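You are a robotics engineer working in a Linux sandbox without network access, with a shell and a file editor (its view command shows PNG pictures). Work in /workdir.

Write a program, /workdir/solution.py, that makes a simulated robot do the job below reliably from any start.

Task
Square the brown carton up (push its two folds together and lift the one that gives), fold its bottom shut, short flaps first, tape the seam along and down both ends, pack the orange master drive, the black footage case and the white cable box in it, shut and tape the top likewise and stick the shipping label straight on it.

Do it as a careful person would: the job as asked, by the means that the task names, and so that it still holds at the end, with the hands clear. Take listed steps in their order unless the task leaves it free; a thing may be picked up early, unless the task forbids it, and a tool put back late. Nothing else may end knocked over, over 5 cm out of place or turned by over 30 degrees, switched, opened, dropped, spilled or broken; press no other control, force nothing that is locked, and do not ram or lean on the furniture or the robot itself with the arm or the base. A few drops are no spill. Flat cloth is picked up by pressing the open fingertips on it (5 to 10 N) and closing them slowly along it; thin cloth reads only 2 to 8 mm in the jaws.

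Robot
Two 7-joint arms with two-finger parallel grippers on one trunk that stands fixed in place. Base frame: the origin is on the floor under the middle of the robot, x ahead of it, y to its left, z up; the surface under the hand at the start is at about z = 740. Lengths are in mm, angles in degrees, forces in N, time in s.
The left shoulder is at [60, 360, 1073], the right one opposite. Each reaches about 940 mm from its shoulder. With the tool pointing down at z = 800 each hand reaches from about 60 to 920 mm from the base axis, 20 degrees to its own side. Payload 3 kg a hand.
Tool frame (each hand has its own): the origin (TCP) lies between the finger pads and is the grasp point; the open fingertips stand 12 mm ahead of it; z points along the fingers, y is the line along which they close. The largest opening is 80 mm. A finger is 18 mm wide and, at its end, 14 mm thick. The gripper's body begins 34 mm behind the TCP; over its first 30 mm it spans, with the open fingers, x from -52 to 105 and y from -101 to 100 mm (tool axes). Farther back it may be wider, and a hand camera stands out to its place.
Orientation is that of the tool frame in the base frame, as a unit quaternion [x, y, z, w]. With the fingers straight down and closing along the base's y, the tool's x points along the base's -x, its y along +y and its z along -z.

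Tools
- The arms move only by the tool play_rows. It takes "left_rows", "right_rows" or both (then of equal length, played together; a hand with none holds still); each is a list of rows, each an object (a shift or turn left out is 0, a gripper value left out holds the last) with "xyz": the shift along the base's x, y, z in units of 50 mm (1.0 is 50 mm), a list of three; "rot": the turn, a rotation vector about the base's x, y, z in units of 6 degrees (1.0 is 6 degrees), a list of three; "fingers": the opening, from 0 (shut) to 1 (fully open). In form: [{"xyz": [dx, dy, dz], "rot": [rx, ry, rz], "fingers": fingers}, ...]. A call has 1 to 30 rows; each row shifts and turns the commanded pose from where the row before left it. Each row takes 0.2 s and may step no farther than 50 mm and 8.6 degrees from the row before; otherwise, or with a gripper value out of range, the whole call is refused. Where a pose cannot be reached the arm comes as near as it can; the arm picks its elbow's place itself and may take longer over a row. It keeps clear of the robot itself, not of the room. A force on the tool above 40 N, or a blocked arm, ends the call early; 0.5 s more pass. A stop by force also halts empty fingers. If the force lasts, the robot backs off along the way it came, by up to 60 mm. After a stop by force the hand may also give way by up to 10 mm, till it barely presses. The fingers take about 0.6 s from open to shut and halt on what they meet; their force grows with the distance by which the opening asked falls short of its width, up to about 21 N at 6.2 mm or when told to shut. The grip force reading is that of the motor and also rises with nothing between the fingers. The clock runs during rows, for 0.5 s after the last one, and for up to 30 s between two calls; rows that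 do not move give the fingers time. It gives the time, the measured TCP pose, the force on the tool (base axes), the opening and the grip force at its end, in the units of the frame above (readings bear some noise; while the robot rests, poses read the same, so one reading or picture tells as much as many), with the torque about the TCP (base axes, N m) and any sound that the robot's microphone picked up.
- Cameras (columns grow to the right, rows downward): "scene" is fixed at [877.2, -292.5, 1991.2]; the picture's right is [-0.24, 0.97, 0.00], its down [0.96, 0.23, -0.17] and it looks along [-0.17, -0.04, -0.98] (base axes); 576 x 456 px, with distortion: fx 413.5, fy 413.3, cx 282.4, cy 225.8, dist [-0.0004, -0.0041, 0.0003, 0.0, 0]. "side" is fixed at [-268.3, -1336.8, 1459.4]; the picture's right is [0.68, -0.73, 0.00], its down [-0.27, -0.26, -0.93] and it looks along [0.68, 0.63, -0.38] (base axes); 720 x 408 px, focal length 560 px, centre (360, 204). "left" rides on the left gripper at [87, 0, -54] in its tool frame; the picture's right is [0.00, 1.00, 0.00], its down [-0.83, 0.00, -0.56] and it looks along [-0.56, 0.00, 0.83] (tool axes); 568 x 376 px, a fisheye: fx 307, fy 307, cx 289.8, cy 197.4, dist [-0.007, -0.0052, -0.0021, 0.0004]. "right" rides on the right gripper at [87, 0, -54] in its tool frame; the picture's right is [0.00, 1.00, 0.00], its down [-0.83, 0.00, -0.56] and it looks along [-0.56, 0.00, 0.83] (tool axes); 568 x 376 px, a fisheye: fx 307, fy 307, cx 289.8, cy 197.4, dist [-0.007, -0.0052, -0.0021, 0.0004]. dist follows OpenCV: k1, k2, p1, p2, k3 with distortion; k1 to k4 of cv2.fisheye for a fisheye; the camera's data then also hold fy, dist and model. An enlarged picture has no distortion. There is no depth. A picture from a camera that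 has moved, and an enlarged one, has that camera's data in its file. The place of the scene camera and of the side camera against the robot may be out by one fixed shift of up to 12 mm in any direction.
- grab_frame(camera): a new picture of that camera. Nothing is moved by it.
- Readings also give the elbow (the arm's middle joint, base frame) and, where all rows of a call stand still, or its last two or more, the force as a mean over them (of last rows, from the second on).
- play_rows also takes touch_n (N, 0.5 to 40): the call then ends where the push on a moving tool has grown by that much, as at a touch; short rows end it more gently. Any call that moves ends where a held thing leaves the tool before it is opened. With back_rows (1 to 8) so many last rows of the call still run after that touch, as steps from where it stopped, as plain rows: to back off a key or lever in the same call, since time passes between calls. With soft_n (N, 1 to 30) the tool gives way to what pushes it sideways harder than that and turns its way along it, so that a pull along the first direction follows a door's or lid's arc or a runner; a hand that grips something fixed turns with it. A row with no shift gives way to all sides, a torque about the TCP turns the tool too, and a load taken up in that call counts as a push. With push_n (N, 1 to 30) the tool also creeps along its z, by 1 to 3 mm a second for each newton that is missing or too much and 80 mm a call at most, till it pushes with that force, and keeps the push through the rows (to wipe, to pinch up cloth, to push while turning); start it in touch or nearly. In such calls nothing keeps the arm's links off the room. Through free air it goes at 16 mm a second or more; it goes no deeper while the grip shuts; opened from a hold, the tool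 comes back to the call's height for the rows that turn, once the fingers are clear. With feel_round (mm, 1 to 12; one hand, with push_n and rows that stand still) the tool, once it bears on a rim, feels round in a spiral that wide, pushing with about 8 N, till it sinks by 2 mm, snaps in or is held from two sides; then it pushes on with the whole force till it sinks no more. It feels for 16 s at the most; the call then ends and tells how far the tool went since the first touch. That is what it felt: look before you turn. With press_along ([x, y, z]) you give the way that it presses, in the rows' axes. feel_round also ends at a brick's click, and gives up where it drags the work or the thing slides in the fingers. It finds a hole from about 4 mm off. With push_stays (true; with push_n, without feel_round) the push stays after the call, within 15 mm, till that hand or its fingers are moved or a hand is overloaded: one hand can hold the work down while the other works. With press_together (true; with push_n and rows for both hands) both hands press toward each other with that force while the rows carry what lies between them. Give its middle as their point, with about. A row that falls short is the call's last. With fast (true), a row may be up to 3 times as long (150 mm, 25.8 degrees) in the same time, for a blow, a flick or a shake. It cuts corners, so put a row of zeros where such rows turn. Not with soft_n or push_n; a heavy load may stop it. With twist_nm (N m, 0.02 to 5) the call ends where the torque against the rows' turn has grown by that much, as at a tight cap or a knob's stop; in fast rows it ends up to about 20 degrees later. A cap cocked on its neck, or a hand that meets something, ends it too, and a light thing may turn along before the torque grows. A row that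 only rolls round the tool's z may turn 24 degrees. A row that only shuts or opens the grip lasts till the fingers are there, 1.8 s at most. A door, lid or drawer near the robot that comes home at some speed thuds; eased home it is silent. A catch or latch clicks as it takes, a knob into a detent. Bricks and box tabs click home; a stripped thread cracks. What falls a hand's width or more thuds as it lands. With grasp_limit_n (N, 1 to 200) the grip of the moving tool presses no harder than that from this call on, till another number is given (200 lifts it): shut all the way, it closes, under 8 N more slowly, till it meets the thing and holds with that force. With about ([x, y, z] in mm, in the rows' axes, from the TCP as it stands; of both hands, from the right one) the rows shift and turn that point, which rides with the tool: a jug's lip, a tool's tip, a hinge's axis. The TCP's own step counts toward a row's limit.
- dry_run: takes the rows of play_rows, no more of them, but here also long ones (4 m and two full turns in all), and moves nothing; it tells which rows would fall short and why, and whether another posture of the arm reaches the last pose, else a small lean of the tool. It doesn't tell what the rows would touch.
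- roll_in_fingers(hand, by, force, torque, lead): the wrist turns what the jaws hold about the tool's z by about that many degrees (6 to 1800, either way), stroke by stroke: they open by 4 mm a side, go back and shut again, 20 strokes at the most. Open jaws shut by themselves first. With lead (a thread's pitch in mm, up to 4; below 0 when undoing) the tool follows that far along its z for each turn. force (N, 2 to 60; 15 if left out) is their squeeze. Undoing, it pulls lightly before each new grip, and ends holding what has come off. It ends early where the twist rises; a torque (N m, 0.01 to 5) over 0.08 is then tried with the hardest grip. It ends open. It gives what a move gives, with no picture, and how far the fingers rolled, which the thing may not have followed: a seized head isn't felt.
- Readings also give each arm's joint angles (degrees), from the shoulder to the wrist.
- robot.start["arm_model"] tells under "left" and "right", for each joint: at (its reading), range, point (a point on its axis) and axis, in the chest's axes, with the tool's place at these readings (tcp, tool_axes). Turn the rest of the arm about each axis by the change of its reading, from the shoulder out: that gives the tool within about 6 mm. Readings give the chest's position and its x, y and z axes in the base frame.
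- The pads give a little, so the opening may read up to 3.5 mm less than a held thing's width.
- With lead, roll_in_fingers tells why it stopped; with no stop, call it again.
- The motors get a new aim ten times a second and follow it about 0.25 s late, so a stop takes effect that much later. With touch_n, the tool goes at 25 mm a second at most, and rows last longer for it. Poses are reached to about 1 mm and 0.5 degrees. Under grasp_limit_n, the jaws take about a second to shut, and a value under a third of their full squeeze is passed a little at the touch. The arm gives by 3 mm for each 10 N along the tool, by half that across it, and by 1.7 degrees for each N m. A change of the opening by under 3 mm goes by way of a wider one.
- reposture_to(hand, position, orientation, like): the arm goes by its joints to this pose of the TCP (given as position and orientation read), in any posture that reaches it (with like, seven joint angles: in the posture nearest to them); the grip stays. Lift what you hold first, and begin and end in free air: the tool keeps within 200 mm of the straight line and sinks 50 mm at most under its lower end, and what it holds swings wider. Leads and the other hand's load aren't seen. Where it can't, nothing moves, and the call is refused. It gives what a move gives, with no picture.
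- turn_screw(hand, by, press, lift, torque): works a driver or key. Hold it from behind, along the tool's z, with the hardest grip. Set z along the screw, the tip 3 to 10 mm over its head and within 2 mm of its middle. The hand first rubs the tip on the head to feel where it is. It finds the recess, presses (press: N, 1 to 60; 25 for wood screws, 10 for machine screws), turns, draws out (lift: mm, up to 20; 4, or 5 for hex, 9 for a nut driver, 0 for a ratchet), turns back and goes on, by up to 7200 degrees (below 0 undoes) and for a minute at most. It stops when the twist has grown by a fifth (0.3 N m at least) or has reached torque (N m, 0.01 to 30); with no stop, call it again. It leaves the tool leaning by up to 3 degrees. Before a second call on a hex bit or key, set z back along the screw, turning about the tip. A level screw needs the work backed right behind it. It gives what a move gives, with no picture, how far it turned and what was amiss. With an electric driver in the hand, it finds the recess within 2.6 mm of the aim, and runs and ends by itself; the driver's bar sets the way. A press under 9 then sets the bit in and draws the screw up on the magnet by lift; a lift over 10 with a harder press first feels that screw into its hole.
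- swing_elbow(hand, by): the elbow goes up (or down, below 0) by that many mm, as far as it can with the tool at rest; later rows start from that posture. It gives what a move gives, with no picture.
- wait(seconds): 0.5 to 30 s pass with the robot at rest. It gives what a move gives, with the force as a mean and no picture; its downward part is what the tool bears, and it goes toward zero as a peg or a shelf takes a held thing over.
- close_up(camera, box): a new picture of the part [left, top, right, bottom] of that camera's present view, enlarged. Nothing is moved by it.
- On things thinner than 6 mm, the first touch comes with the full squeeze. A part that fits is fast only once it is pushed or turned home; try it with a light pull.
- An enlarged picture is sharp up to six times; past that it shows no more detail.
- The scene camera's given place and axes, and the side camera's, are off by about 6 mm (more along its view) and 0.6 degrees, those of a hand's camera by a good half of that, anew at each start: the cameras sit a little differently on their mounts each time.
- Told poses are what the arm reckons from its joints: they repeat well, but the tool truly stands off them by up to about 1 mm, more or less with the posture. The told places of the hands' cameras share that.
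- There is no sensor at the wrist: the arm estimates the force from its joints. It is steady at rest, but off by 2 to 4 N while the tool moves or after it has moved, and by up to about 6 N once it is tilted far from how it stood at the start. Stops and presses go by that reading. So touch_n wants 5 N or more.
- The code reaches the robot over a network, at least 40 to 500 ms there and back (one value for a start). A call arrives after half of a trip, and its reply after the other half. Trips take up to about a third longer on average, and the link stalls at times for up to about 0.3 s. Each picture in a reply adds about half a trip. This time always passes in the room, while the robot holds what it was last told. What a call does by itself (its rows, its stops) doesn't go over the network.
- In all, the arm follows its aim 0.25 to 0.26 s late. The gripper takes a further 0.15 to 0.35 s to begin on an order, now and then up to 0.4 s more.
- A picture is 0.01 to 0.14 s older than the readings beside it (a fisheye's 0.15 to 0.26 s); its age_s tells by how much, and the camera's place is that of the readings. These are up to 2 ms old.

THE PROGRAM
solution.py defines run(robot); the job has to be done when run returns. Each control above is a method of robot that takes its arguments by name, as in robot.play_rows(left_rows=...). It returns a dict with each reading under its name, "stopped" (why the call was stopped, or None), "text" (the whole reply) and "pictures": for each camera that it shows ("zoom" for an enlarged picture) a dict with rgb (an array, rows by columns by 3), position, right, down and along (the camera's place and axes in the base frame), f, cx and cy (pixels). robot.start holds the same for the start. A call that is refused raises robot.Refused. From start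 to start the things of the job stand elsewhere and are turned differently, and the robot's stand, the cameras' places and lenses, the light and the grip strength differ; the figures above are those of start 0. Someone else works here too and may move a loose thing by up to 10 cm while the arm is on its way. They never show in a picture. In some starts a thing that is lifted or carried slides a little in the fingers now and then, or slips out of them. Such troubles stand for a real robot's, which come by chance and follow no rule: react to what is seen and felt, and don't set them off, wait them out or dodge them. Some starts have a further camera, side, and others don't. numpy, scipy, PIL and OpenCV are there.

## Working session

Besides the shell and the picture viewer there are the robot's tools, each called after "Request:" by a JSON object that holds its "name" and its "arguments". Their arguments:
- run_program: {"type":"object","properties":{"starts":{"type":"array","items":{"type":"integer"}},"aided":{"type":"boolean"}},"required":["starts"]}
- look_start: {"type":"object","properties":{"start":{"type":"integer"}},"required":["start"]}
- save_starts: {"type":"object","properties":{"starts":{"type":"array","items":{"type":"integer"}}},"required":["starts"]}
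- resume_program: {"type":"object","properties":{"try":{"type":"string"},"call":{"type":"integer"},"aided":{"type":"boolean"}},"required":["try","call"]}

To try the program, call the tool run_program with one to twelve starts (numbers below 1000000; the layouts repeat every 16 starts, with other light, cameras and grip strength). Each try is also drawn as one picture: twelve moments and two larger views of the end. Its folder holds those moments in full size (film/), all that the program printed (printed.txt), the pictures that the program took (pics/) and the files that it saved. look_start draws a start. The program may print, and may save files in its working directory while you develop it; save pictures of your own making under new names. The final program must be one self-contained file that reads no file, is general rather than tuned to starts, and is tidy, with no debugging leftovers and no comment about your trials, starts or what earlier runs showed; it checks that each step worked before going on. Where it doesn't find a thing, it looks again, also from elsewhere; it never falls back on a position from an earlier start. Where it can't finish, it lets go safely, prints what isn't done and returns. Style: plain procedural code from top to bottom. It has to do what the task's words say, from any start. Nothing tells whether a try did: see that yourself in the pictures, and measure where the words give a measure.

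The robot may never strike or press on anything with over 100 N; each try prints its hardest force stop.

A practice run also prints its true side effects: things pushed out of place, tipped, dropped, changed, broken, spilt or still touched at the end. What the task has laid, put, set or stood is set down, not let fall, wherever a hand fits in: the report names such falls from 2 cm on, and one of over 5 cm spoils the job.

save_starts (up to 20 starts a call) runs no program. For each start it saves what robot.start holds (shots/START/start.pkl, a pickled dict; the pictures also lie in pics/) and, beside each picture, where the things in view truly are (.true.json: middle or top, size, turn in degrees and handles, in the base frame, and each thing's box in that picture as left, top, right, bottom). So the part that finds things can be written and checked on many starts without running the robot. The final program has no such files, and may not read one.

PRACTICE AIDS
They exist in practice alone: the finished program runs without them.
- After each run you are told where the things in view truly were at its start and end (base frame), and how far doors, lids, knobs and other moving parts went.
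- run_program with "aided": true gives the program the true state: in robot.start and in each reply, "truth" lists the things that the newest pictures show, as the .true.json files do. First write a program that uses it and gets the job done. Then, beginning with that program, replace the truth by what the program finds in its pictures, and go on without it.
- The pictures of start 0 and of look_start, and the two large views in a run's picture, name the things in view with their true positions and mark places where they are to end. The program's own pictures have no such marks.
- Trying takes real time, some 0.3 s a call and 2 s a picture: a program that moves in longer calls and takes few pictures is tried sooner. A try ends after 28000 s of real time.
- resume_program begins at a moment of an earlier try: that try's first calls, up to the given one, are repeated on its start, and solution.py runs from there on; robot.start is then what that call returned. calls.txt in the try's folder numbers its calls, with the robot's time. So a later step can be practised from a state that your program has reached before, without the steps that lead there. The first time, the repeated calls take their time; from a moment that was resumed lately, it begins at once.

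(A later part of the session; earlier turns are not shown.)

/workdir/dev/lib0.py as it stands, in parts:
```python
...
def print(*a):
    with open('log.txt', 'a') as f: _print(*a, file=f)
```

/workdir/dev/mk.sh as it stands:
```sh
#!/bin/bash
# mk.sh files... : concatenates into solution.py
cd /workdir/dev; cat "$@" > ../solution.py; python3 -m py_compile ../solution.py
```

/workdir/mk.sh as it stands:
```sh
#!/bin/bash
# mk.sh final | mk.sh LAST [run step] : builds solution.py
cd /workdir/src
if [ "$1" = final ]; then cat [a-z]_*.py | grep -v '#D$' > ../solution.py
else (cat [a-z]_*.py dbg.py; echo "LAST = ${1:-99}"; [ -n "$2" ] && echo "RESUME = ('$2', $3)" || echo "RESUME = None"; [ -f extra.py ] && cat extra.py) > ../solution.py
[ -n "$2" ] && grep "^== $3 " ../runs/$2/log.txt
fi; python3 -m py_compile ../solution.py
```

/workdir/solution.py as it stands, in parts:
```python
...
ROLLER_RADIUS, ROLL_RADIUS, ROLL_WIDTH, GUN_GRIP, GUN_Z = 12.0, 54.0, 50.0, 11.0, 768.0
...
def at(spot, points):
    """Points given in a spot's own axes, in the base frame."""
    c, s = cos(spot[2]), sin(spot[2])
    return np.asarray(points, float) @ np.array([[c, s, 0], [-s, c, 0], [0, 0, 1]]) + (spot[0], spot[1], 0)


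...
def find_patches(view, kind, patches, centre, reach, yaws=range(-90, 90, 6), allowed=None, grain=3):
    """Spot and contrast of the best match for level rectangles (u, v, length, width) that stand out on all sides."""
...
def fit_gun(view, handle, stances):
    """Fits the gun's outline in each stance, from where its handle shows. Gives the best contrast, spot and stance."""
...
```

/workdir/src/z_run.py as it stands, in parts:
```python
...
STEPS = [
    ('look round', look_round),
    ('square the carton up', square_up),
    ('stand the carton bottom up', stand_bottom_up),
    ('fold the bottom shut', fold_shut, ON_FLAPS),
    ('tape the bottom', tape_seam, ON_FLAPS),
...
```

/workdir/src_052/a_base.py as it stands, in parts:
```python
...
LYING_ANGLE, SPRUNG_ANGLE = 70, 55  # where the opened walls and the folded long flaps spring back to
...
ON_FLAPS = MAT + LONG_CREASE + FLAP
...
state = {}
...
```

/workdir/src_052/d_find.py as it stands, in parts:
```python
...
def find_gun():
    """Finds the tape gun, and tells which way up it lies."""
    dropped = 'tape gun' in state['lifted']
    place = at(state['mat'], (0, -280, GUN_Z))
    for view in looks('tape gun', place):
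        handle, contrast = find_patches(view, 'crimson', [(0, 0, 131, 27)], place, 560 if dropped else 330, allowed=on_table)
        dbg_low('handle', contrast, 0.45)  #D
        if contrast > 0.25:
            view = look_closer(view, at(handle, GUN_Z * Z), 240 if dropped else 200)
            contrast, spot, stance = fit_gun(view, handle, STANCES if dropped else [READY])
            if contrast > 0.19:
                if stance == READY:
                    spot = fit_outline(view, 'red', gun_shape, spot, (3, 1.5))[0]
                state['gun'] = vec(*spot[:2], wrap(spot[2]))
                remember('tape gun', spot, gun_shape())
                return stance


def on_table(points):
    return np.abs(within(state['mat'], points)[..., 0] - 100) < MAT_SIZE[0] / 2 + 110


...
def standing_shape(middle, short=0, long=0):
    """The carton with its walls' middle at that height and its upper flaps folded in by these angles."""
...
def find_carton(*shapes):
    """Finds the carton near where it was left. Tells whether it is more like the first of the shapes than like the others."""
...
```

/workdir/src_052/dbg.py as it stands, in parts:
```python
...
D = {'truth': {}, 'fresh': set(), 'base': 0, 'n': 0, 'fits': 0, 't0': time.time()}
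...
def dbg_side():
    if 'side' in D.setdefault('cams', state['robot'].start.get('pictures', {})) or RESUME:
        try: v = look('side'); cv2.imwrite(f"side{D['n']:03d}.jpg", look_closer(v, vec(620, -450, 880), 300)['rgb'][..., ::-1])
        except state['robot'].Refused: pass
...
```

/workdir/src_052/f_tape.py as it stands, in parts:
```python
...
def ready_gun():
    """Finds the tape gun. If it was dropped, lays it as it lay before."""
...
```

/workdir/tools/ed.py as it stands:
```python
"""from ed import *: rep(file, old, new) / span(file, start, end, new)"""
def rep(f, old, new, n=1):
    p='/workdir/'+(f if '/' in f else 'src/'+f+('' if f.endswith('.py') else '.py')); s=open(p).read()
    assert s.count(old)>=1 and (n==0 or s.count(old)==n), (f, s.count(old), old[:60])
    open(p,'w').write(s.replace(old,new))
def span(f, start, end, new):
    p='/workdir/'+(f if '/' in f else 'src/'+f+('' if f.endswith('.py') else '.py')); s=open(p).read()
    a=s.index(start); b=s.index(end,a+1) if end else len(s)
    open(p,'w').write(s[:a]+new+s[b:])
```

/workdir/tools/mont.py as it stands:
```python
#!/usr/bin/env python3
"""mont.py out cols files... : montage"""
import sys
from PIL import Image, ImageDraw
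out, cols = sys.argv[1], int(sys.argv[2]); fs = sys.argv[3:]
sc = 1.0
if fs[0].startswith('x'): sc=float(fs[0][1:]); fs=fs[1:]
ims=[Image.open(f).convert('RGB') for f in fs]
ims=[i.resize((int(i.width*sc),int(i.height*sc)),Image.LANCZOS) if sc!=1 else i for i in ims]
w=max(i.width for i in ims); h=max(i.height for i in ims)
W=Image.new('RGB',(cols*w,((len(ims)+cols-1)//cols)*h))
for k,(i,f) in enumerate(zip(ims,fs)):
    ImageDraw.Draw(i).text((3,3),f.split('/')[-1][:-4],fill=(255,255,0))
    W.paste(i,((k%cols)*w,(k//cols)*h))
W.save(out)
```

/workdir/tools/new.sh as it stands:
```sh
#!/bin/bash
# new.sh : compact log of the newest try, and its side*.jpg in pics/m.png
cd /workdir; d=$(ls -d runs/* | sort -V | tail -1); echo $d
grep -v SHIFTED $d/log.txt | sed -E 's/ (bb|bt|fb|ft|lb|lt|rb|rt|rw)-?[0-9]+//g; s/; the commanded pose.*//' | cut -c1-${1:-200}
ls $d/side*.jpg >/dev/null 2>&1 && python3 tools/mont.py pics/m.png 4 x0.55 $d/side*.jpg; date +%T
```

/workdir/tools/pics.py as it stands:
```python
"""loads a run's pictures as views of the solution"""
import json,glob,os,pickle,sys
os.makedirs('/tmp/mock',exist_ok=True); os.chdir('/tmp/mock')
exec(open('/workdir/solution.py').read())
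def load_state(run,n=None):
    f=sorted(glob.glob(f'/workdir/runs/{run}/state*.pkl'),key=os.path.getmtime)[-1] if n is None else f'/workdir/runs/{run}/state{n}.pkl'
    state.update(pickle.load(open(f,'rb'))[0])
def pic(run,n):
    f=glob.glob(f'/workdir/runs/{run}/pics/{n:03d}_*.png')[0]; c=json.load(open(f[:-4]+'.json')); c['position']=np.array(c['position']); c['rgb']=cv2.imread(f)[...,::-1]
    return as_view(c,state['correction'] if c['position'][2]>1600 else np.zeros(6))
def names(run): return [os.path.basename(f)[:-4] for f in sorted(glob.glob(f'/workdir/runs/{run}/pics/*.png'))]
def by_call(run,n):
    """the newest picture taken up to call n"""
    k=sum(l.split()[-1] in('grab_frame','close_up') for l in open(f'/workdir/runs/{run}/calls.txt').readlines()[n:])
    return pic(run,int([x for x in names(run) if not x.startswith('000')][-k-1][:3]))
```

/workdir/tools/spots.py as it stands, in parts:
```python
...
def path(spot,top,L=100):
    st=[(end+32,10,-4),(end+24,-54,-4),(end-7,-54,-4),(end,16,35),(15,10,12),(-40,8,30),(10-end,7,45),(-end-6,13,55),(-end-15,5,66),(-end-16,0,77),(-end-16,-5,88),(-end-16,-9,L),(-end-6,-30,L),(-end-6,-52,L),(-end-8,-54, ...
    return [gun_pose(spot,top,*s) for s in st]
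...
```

View /workdir/runs/052_start31/film.png

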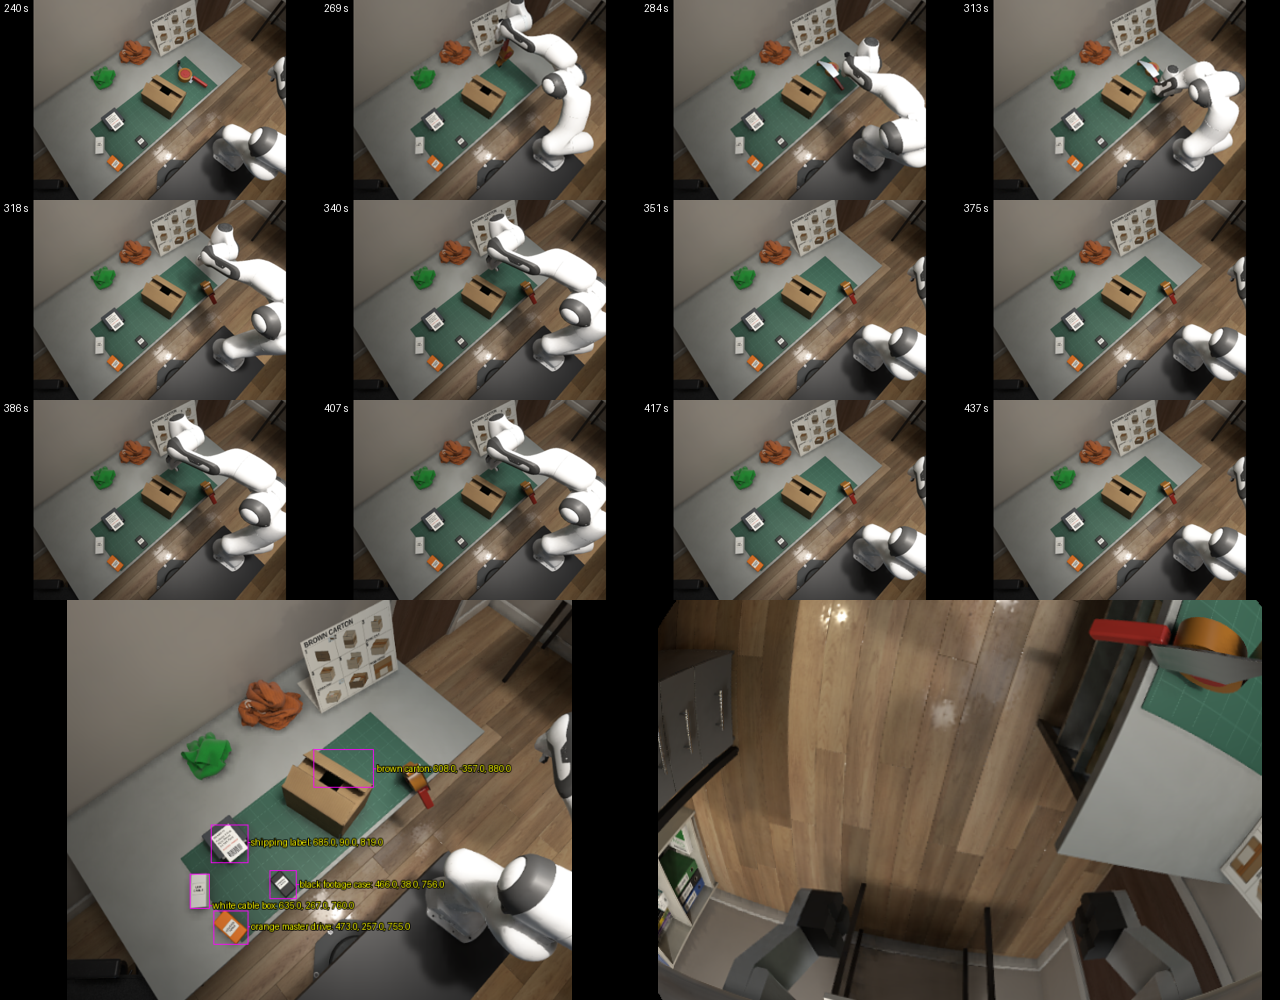

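```bash
cd /workdir && PYTHONPATH=tools:$PYTHONPATH python3 - <<'E'
from ed import *
rep('d_find', """place, 560 if dropped else 330, allowed=on_table)""", """place, 560 if dropped else 330,
                                        allowed=lambda points: on_table(points) | on_table(points + 180 * X))""")
E
cat > src/extra.py <<'E'
def tape_test(middle):
    find_carton(standing_shape(middle, 90, SPRUNG_ANGLE))
    if 'once' not in D:
        D['once'] = 1; state['gun place'] = state['gun']; state['lifted'].add('tape gun')
    ready_gun(); dbg_side()
STEPS[4] = ('test', tape_test, ON_FLAPS)
E
./mk.sh 4 041_start31 4; grep -nE "carton 5|RETRY" runs/052_start31/log.txt | cut -c1-80; head -2 runs/052_start31/calls.txt; sed -n '150,172p' runs/052_start31/calls.txt | tr '\n' ';'
```

```text
== 4 tape the bottom [call 112] t=243.9 real=249
2:[113] carton 590.2,-273.5,14.1,1.8 c0.28 yaw 14.0 
16:RETRY [143] Unfinished('stopped in row 21 (right hand): the held thing left t
18:[153] carton 590.2,-273.5,14.1,1.7 c0.28 yaw 14.0 
24:RETRY [157] Unfinished('the tape gun is not to be seen') looks:476 < find_gun
26:[167] carton 590.2,-273.5,14.1,1.7 c0.28 yaw 14.0 
33:RETRY [172] Unfinished('the tape gun is not to be seen') looks:476 < find_gun
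35:[182] carton 590.1,-273.5,14.1,1.7 c0.28 yaw 14.0 
41:RETRY [186] Unfinished('the tape gun is not to be seen') looks:476 < find_gun
43:[196] carton 590.2,-273.5,14.1,1.7 c0.28 yaw 14.0 
49:RETRY [200] Unfinished('the tape gun is not to be seen') looks:476 < find_gun
51:[210] carton 590.2,-273.5,14.1,1.6 c0.28 yaw 14.0 
57:RETRY [214] Unfinished('the tape gun is not to be seen') looks:476 < find_gun
1 3.8 s play_rows
2 5.7 s reposture_to
150 327.6 s reposture_to;151 329.0 s reposture_to;152 329.1 s grab_frame;153 329.3 s close_up;154 334.7 s play_rows;155 334.8 s grab_frame;156 338.5 s play_rows;157 338.6 s grab_frame;158 339.9 s grab_frame;159 341.5 s play_rows;160 343.1 s play_rows;161 343.9 s play_rows;162 345.3 s play_rows;163 349.1 s play_rows;164 349.9 s reposture_to;165 350.7 s reposture_to;166 350.8 s grab_frame;167 350.9 s close_up;168 352.8 s close_up;169 358.5 s play_rows;170 358.6 s grab_frame;171 362.3 s play_rows;172 362.4 s grab_frame;
```

Request:
{"name": "resume_program", "arguments": {"try": "052_start31", "call": 151, "aided": true}}

```text
start 31: the program ran to its end; ended at 386 s after 26 calls; force stops 0; side effects: none; picture: runs/054_start31/film.png
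truly, at the start (base frame, mm): brown carton middle [580.0, -135.0, 746.0], turned -90.0 degrees; orange master drive middle [473.0, 257.0, 755.0], turned 100.0 degrees; brown carton inside top [535.0, -135.0, 832.0], turned -90.0 degrees; black footage case middle [466.0, 38.0, 756.0], turned -88.0 degrees; white cable box middle [635.0, 266.0, 760.0], turned -126.0 degrees; shipping label middle [685.0, 90.0, 819.0], turned -90.0 degrees; brown carton back wall middle [580.0, -305.0, 756.0], turned to 178.0 degrees (shut 90.0, open 0.0); green packing mat middle [595.0, -220.0, 742.0], turned -90.0 degrees; brown carton back bottom flap middle [486.0, -305.0, 756.0], turned to 0.0 degrees (shut 90.0, open 0.0); brown carton right wall middle [580.0, -340.0, 749.0], turned to 2.0 degrees (shut 90.0, open 0.0); brown carton back top flap middle [674.0, -305.0, 756.0], turned to 0.0 degrees (shut 90.0, open 0.0); brown carton right bottom flap middle [490.0, -340.0, 749.0], turned to -0.0 degrees (shut 90.0, open 0.0); brown carton left wall middle [580.0, -100.0, 753.0], turned to 2.0 degrees (shut 90.0, open 0.0); brown carton front bottom flap middle [486.0, -135.0, 746.0], turned to 0.0 degrees (shut 90.0, open 0.0); brown carton left bottom flap middle [490.0, -100.0, 753.0], turned to 0.0 degrees (shut 90.0, open 0.0); brown carton front top flap middle [674.0, -135.0, 746.0], turned to 0.0 degrees (shut 90.0, open 0.0)
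truly, at the end (base frame, mm): brown carton middle [608.0, -357.0, 880.0], turned 14.0 degrees; orange master drive middle [473.0, 257.0, 755.0], turned 100.0 degrees; black footage case middle [466.0, 38.0, 756.0], turned -88.0 degrees; white cable box middle [635.0, 267.0, 760.0], turned -126.0 degrees; shipping label middle [685.0, 90.0, 819.0], turned -90.0 degrees
truly, parts that move: brown carton back wall turns from 90 (shut) to 0 (open) degrees: 178 at the start, 92.3 to 178 on the way, 92.3 at the end; brown carton back bottom flap turns from 90 (shut) to 0 (open) degrees: 0 at the start, 0 to 47.4 on the way, 47.4 at the end; brown carton right wall turns from 90 (shut) to 0 (open) degrees: 2 at the start, 2 to 2 on the way, 2 at the end; brown carton back top flap turns from 90 (shut) to 0 (open) degrees: 0 at the start, 0 to 1.4 on the way, 1.4 at the end; brown carton right bottom flap turns from 90 (shut) to 0 (open) degrees: -0 at the start, -0 to 91.4 on the way, 91.3 at the end; brown carton left wall turns from 90 (shut) to 0 (open) degrees: 2 at the start, 2 to 87.7 on the way, 87.7 at the end; brown carton front bottom flap turns from 90 (shut) to 0 (open) degrees: 0 at the start, 0 to 47.7 on the way, 47.6 at the end; brown carton left bottom flap turns from 90 (shut) to 0 (open) degrees: 0 at the start, 0 to 90.9 on the way, 90.9 at the end
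Done: the carton is packed, taped and labelled.
```

```bash
cd /workdir && tools/new.sh 170 | head -50
```

```text
runs/054_start31
== 4 test [call 112] t=243.9 real=91
[113] carton 590.2,-273.5,14.1,1.7 c0.28 yaw 14.0 
[114] gun -90:524,-386,-10 c0.07 -90:429,-563,180 c0.02 180:432,-575,201 c0.02 
   LOOK AGAIN tape gun
   [116] LOW handle 0.29
[117] gun -90:457,-776,66 c0.20 -90:482,-737,248 c0.17 -90:477,-725,65 c0.15 true 480,-739,792 yaw 66.0 tilt 90
fetch (-90, 21) 0 0 12
[125] grasp |r 488,-705,831 F-0,0,-0 o54 
[129] set |r 641,-562,826 F2,2,-3 o54 q-32,54,8,74,19,90,-59 
[136] gun 0:573,-595,8 c0.33 -90:564,-577,21 c0.26 180:565,-568,26 c0.20 
== 5 turn the carton over [call 138] t=381.9 real=158
00:11:04
```

```bash
cd /workdir && ls runs/054_start31/pics/*.png | tail -22 | xargs -n1 basename | tr '\n' ' '; python3 tools/mont.py pics/m.png 3 x0.75 runs/054_start31/fit114.jpg runs/054_start31/fit117.jpg $(ls runs/054_start31/pics/*scene.png | head -1)
```

```text
189_zoom.png 190_zoom.png 193_right.png 194_zoom.png 197_scene.png 214_scene.png 215_zoom.png 216_side.png 217_zoom.png 
```

View /workdir/pics/m.png

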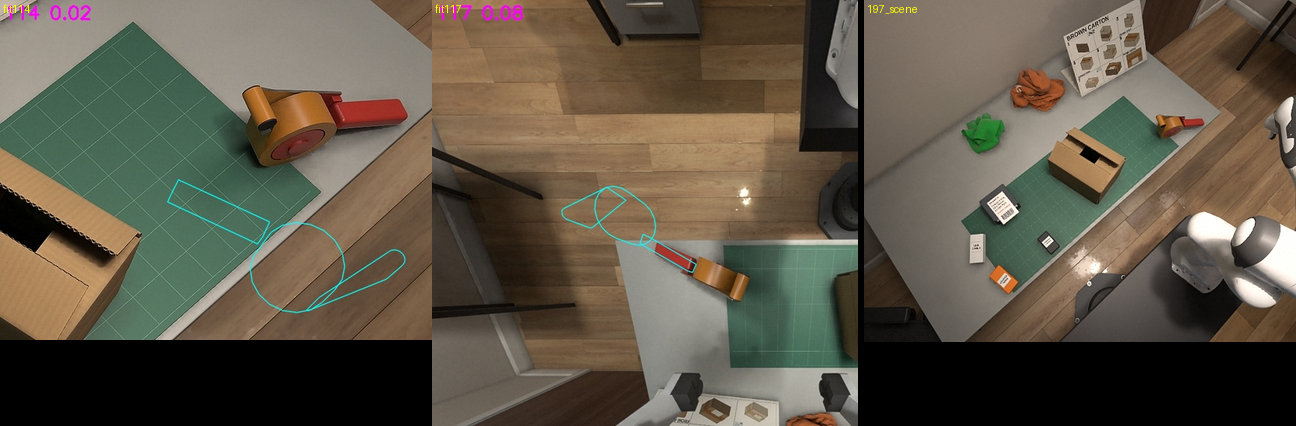

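```bash
cd /workdir && mv src/extra.py dev/extra_ready.py && ./mk.sh 99 && cat > /tmp/t.py <<'E'
import sys; sys.path.insert(0,'/workdir/tools')
from pics import *
run='052_start31'; load_state(run)
v=by_call(run,152); print(v['rgb'].shape, v['f'])
place = at(state['mat'], (0, -280, GUN_Z))
handle,c=find_patches(v,'crimson',[(0,0,131,27)],place,560,allowed=lambda p:on_table(p)|on_table(p+180*X)); print(handle,c)
for s in STANCES: print(fit_gun(v,handle,[s]))
E
python3 /tmp/t.py; ./mk.sh final; wc solution.py; grep -nE "dbg|note\(|truth|DETAIL" solution.py; awk 'length>135' solution.py | wc -l
```

```text
(456, 576, 3) 386.3
[ 364.  -594.6  -48. ] 0.3123686909675598
(np.float64(0.13857540202497828), array([ 379.7, -582.1,  -22.6]), (0, 0))
(np.float64(0.13898929831321996), array([ 385.3, -596.4,  -39.2]), (-90, 21))
(np.float64(0.2078062125475784), array([ 366.4, -515.3,  -53.7]), (-90, -50))
(np.float64(0.2464897477213018), array([ 365.3, -656.6,  -71.2]), (90, 7))
(np.float64(0.23112180312795993), array([ 343.3, -556.1,   99.9]), (180, 0))
 1559  9501 73542 solution.py
1
```

```bash
cd /workdir && cat > tools/unused.py <<'E'
"""names, parameters and locals of solution.py that are never read"""
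import ast,re
src=open('/workdir/solution.py').read(); tree=ast.parse(src)
loads={n.id for n in ast.walk(tree) if isinstance(n,ast.Name) and isinstance(n.ctx,ast.Load)}
for n in tree.body:
    if isinstance(n,ast.FunctionDef):
        if n.name not in loads and n.name!='run': print('function',n.name)
        ld={m.id for m in ast.walk(n) if isinstance(m,ast.Name) and isinstance(m.ctx,ast.Load)}
        st={m.id for m in ast.walk(n) if isinstance(m,ast.Name) and isinstance(m.ctx,ast.Store)}|{a.arg for a in ast.walk(n) if isinstance(a,ast.arg)}
        if st-ld-{'_'}: print('in',n.name,st-ld-{'_'})
    elif isinstance(n,ast.Assign):
        for m in ast.walk(n):
            if isinstance(m,ast.Name) and isinstance(m.ctx,ast.Store) and m.id not in loads: print('global',m.id)
import builtins
defs={m.id for m in ast.walk(tree) if isinstance(m,ast.Name) and isinstance(m.ctx,ast.Store)}|{a.arg for a in ast.walk(tree) if isinstance(a,ast.arg)}|{f.name for f in ast.walk(tree) if isinstance(f,(ast.FunctionDef,ast.ClassDef,ast.ExceptHandler))}|{(a.asname or a.name) for a in ast.walk(tree) if isinstance(a,ast.alias)}
print('undefined',loads-defs-set(dir(builtins)))
for i,l in enumerate(src.split('\n')):
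    if len(l)>130: print('long',i+1,len(l))
E
python3 tools/unused.py
```

```text
global ON_ROLL
undefined set()
long 232 133
long 370 134
long 604 133
long 612 131
long 808 131
long 1309 140
long 1360 134
long 1439 135
```

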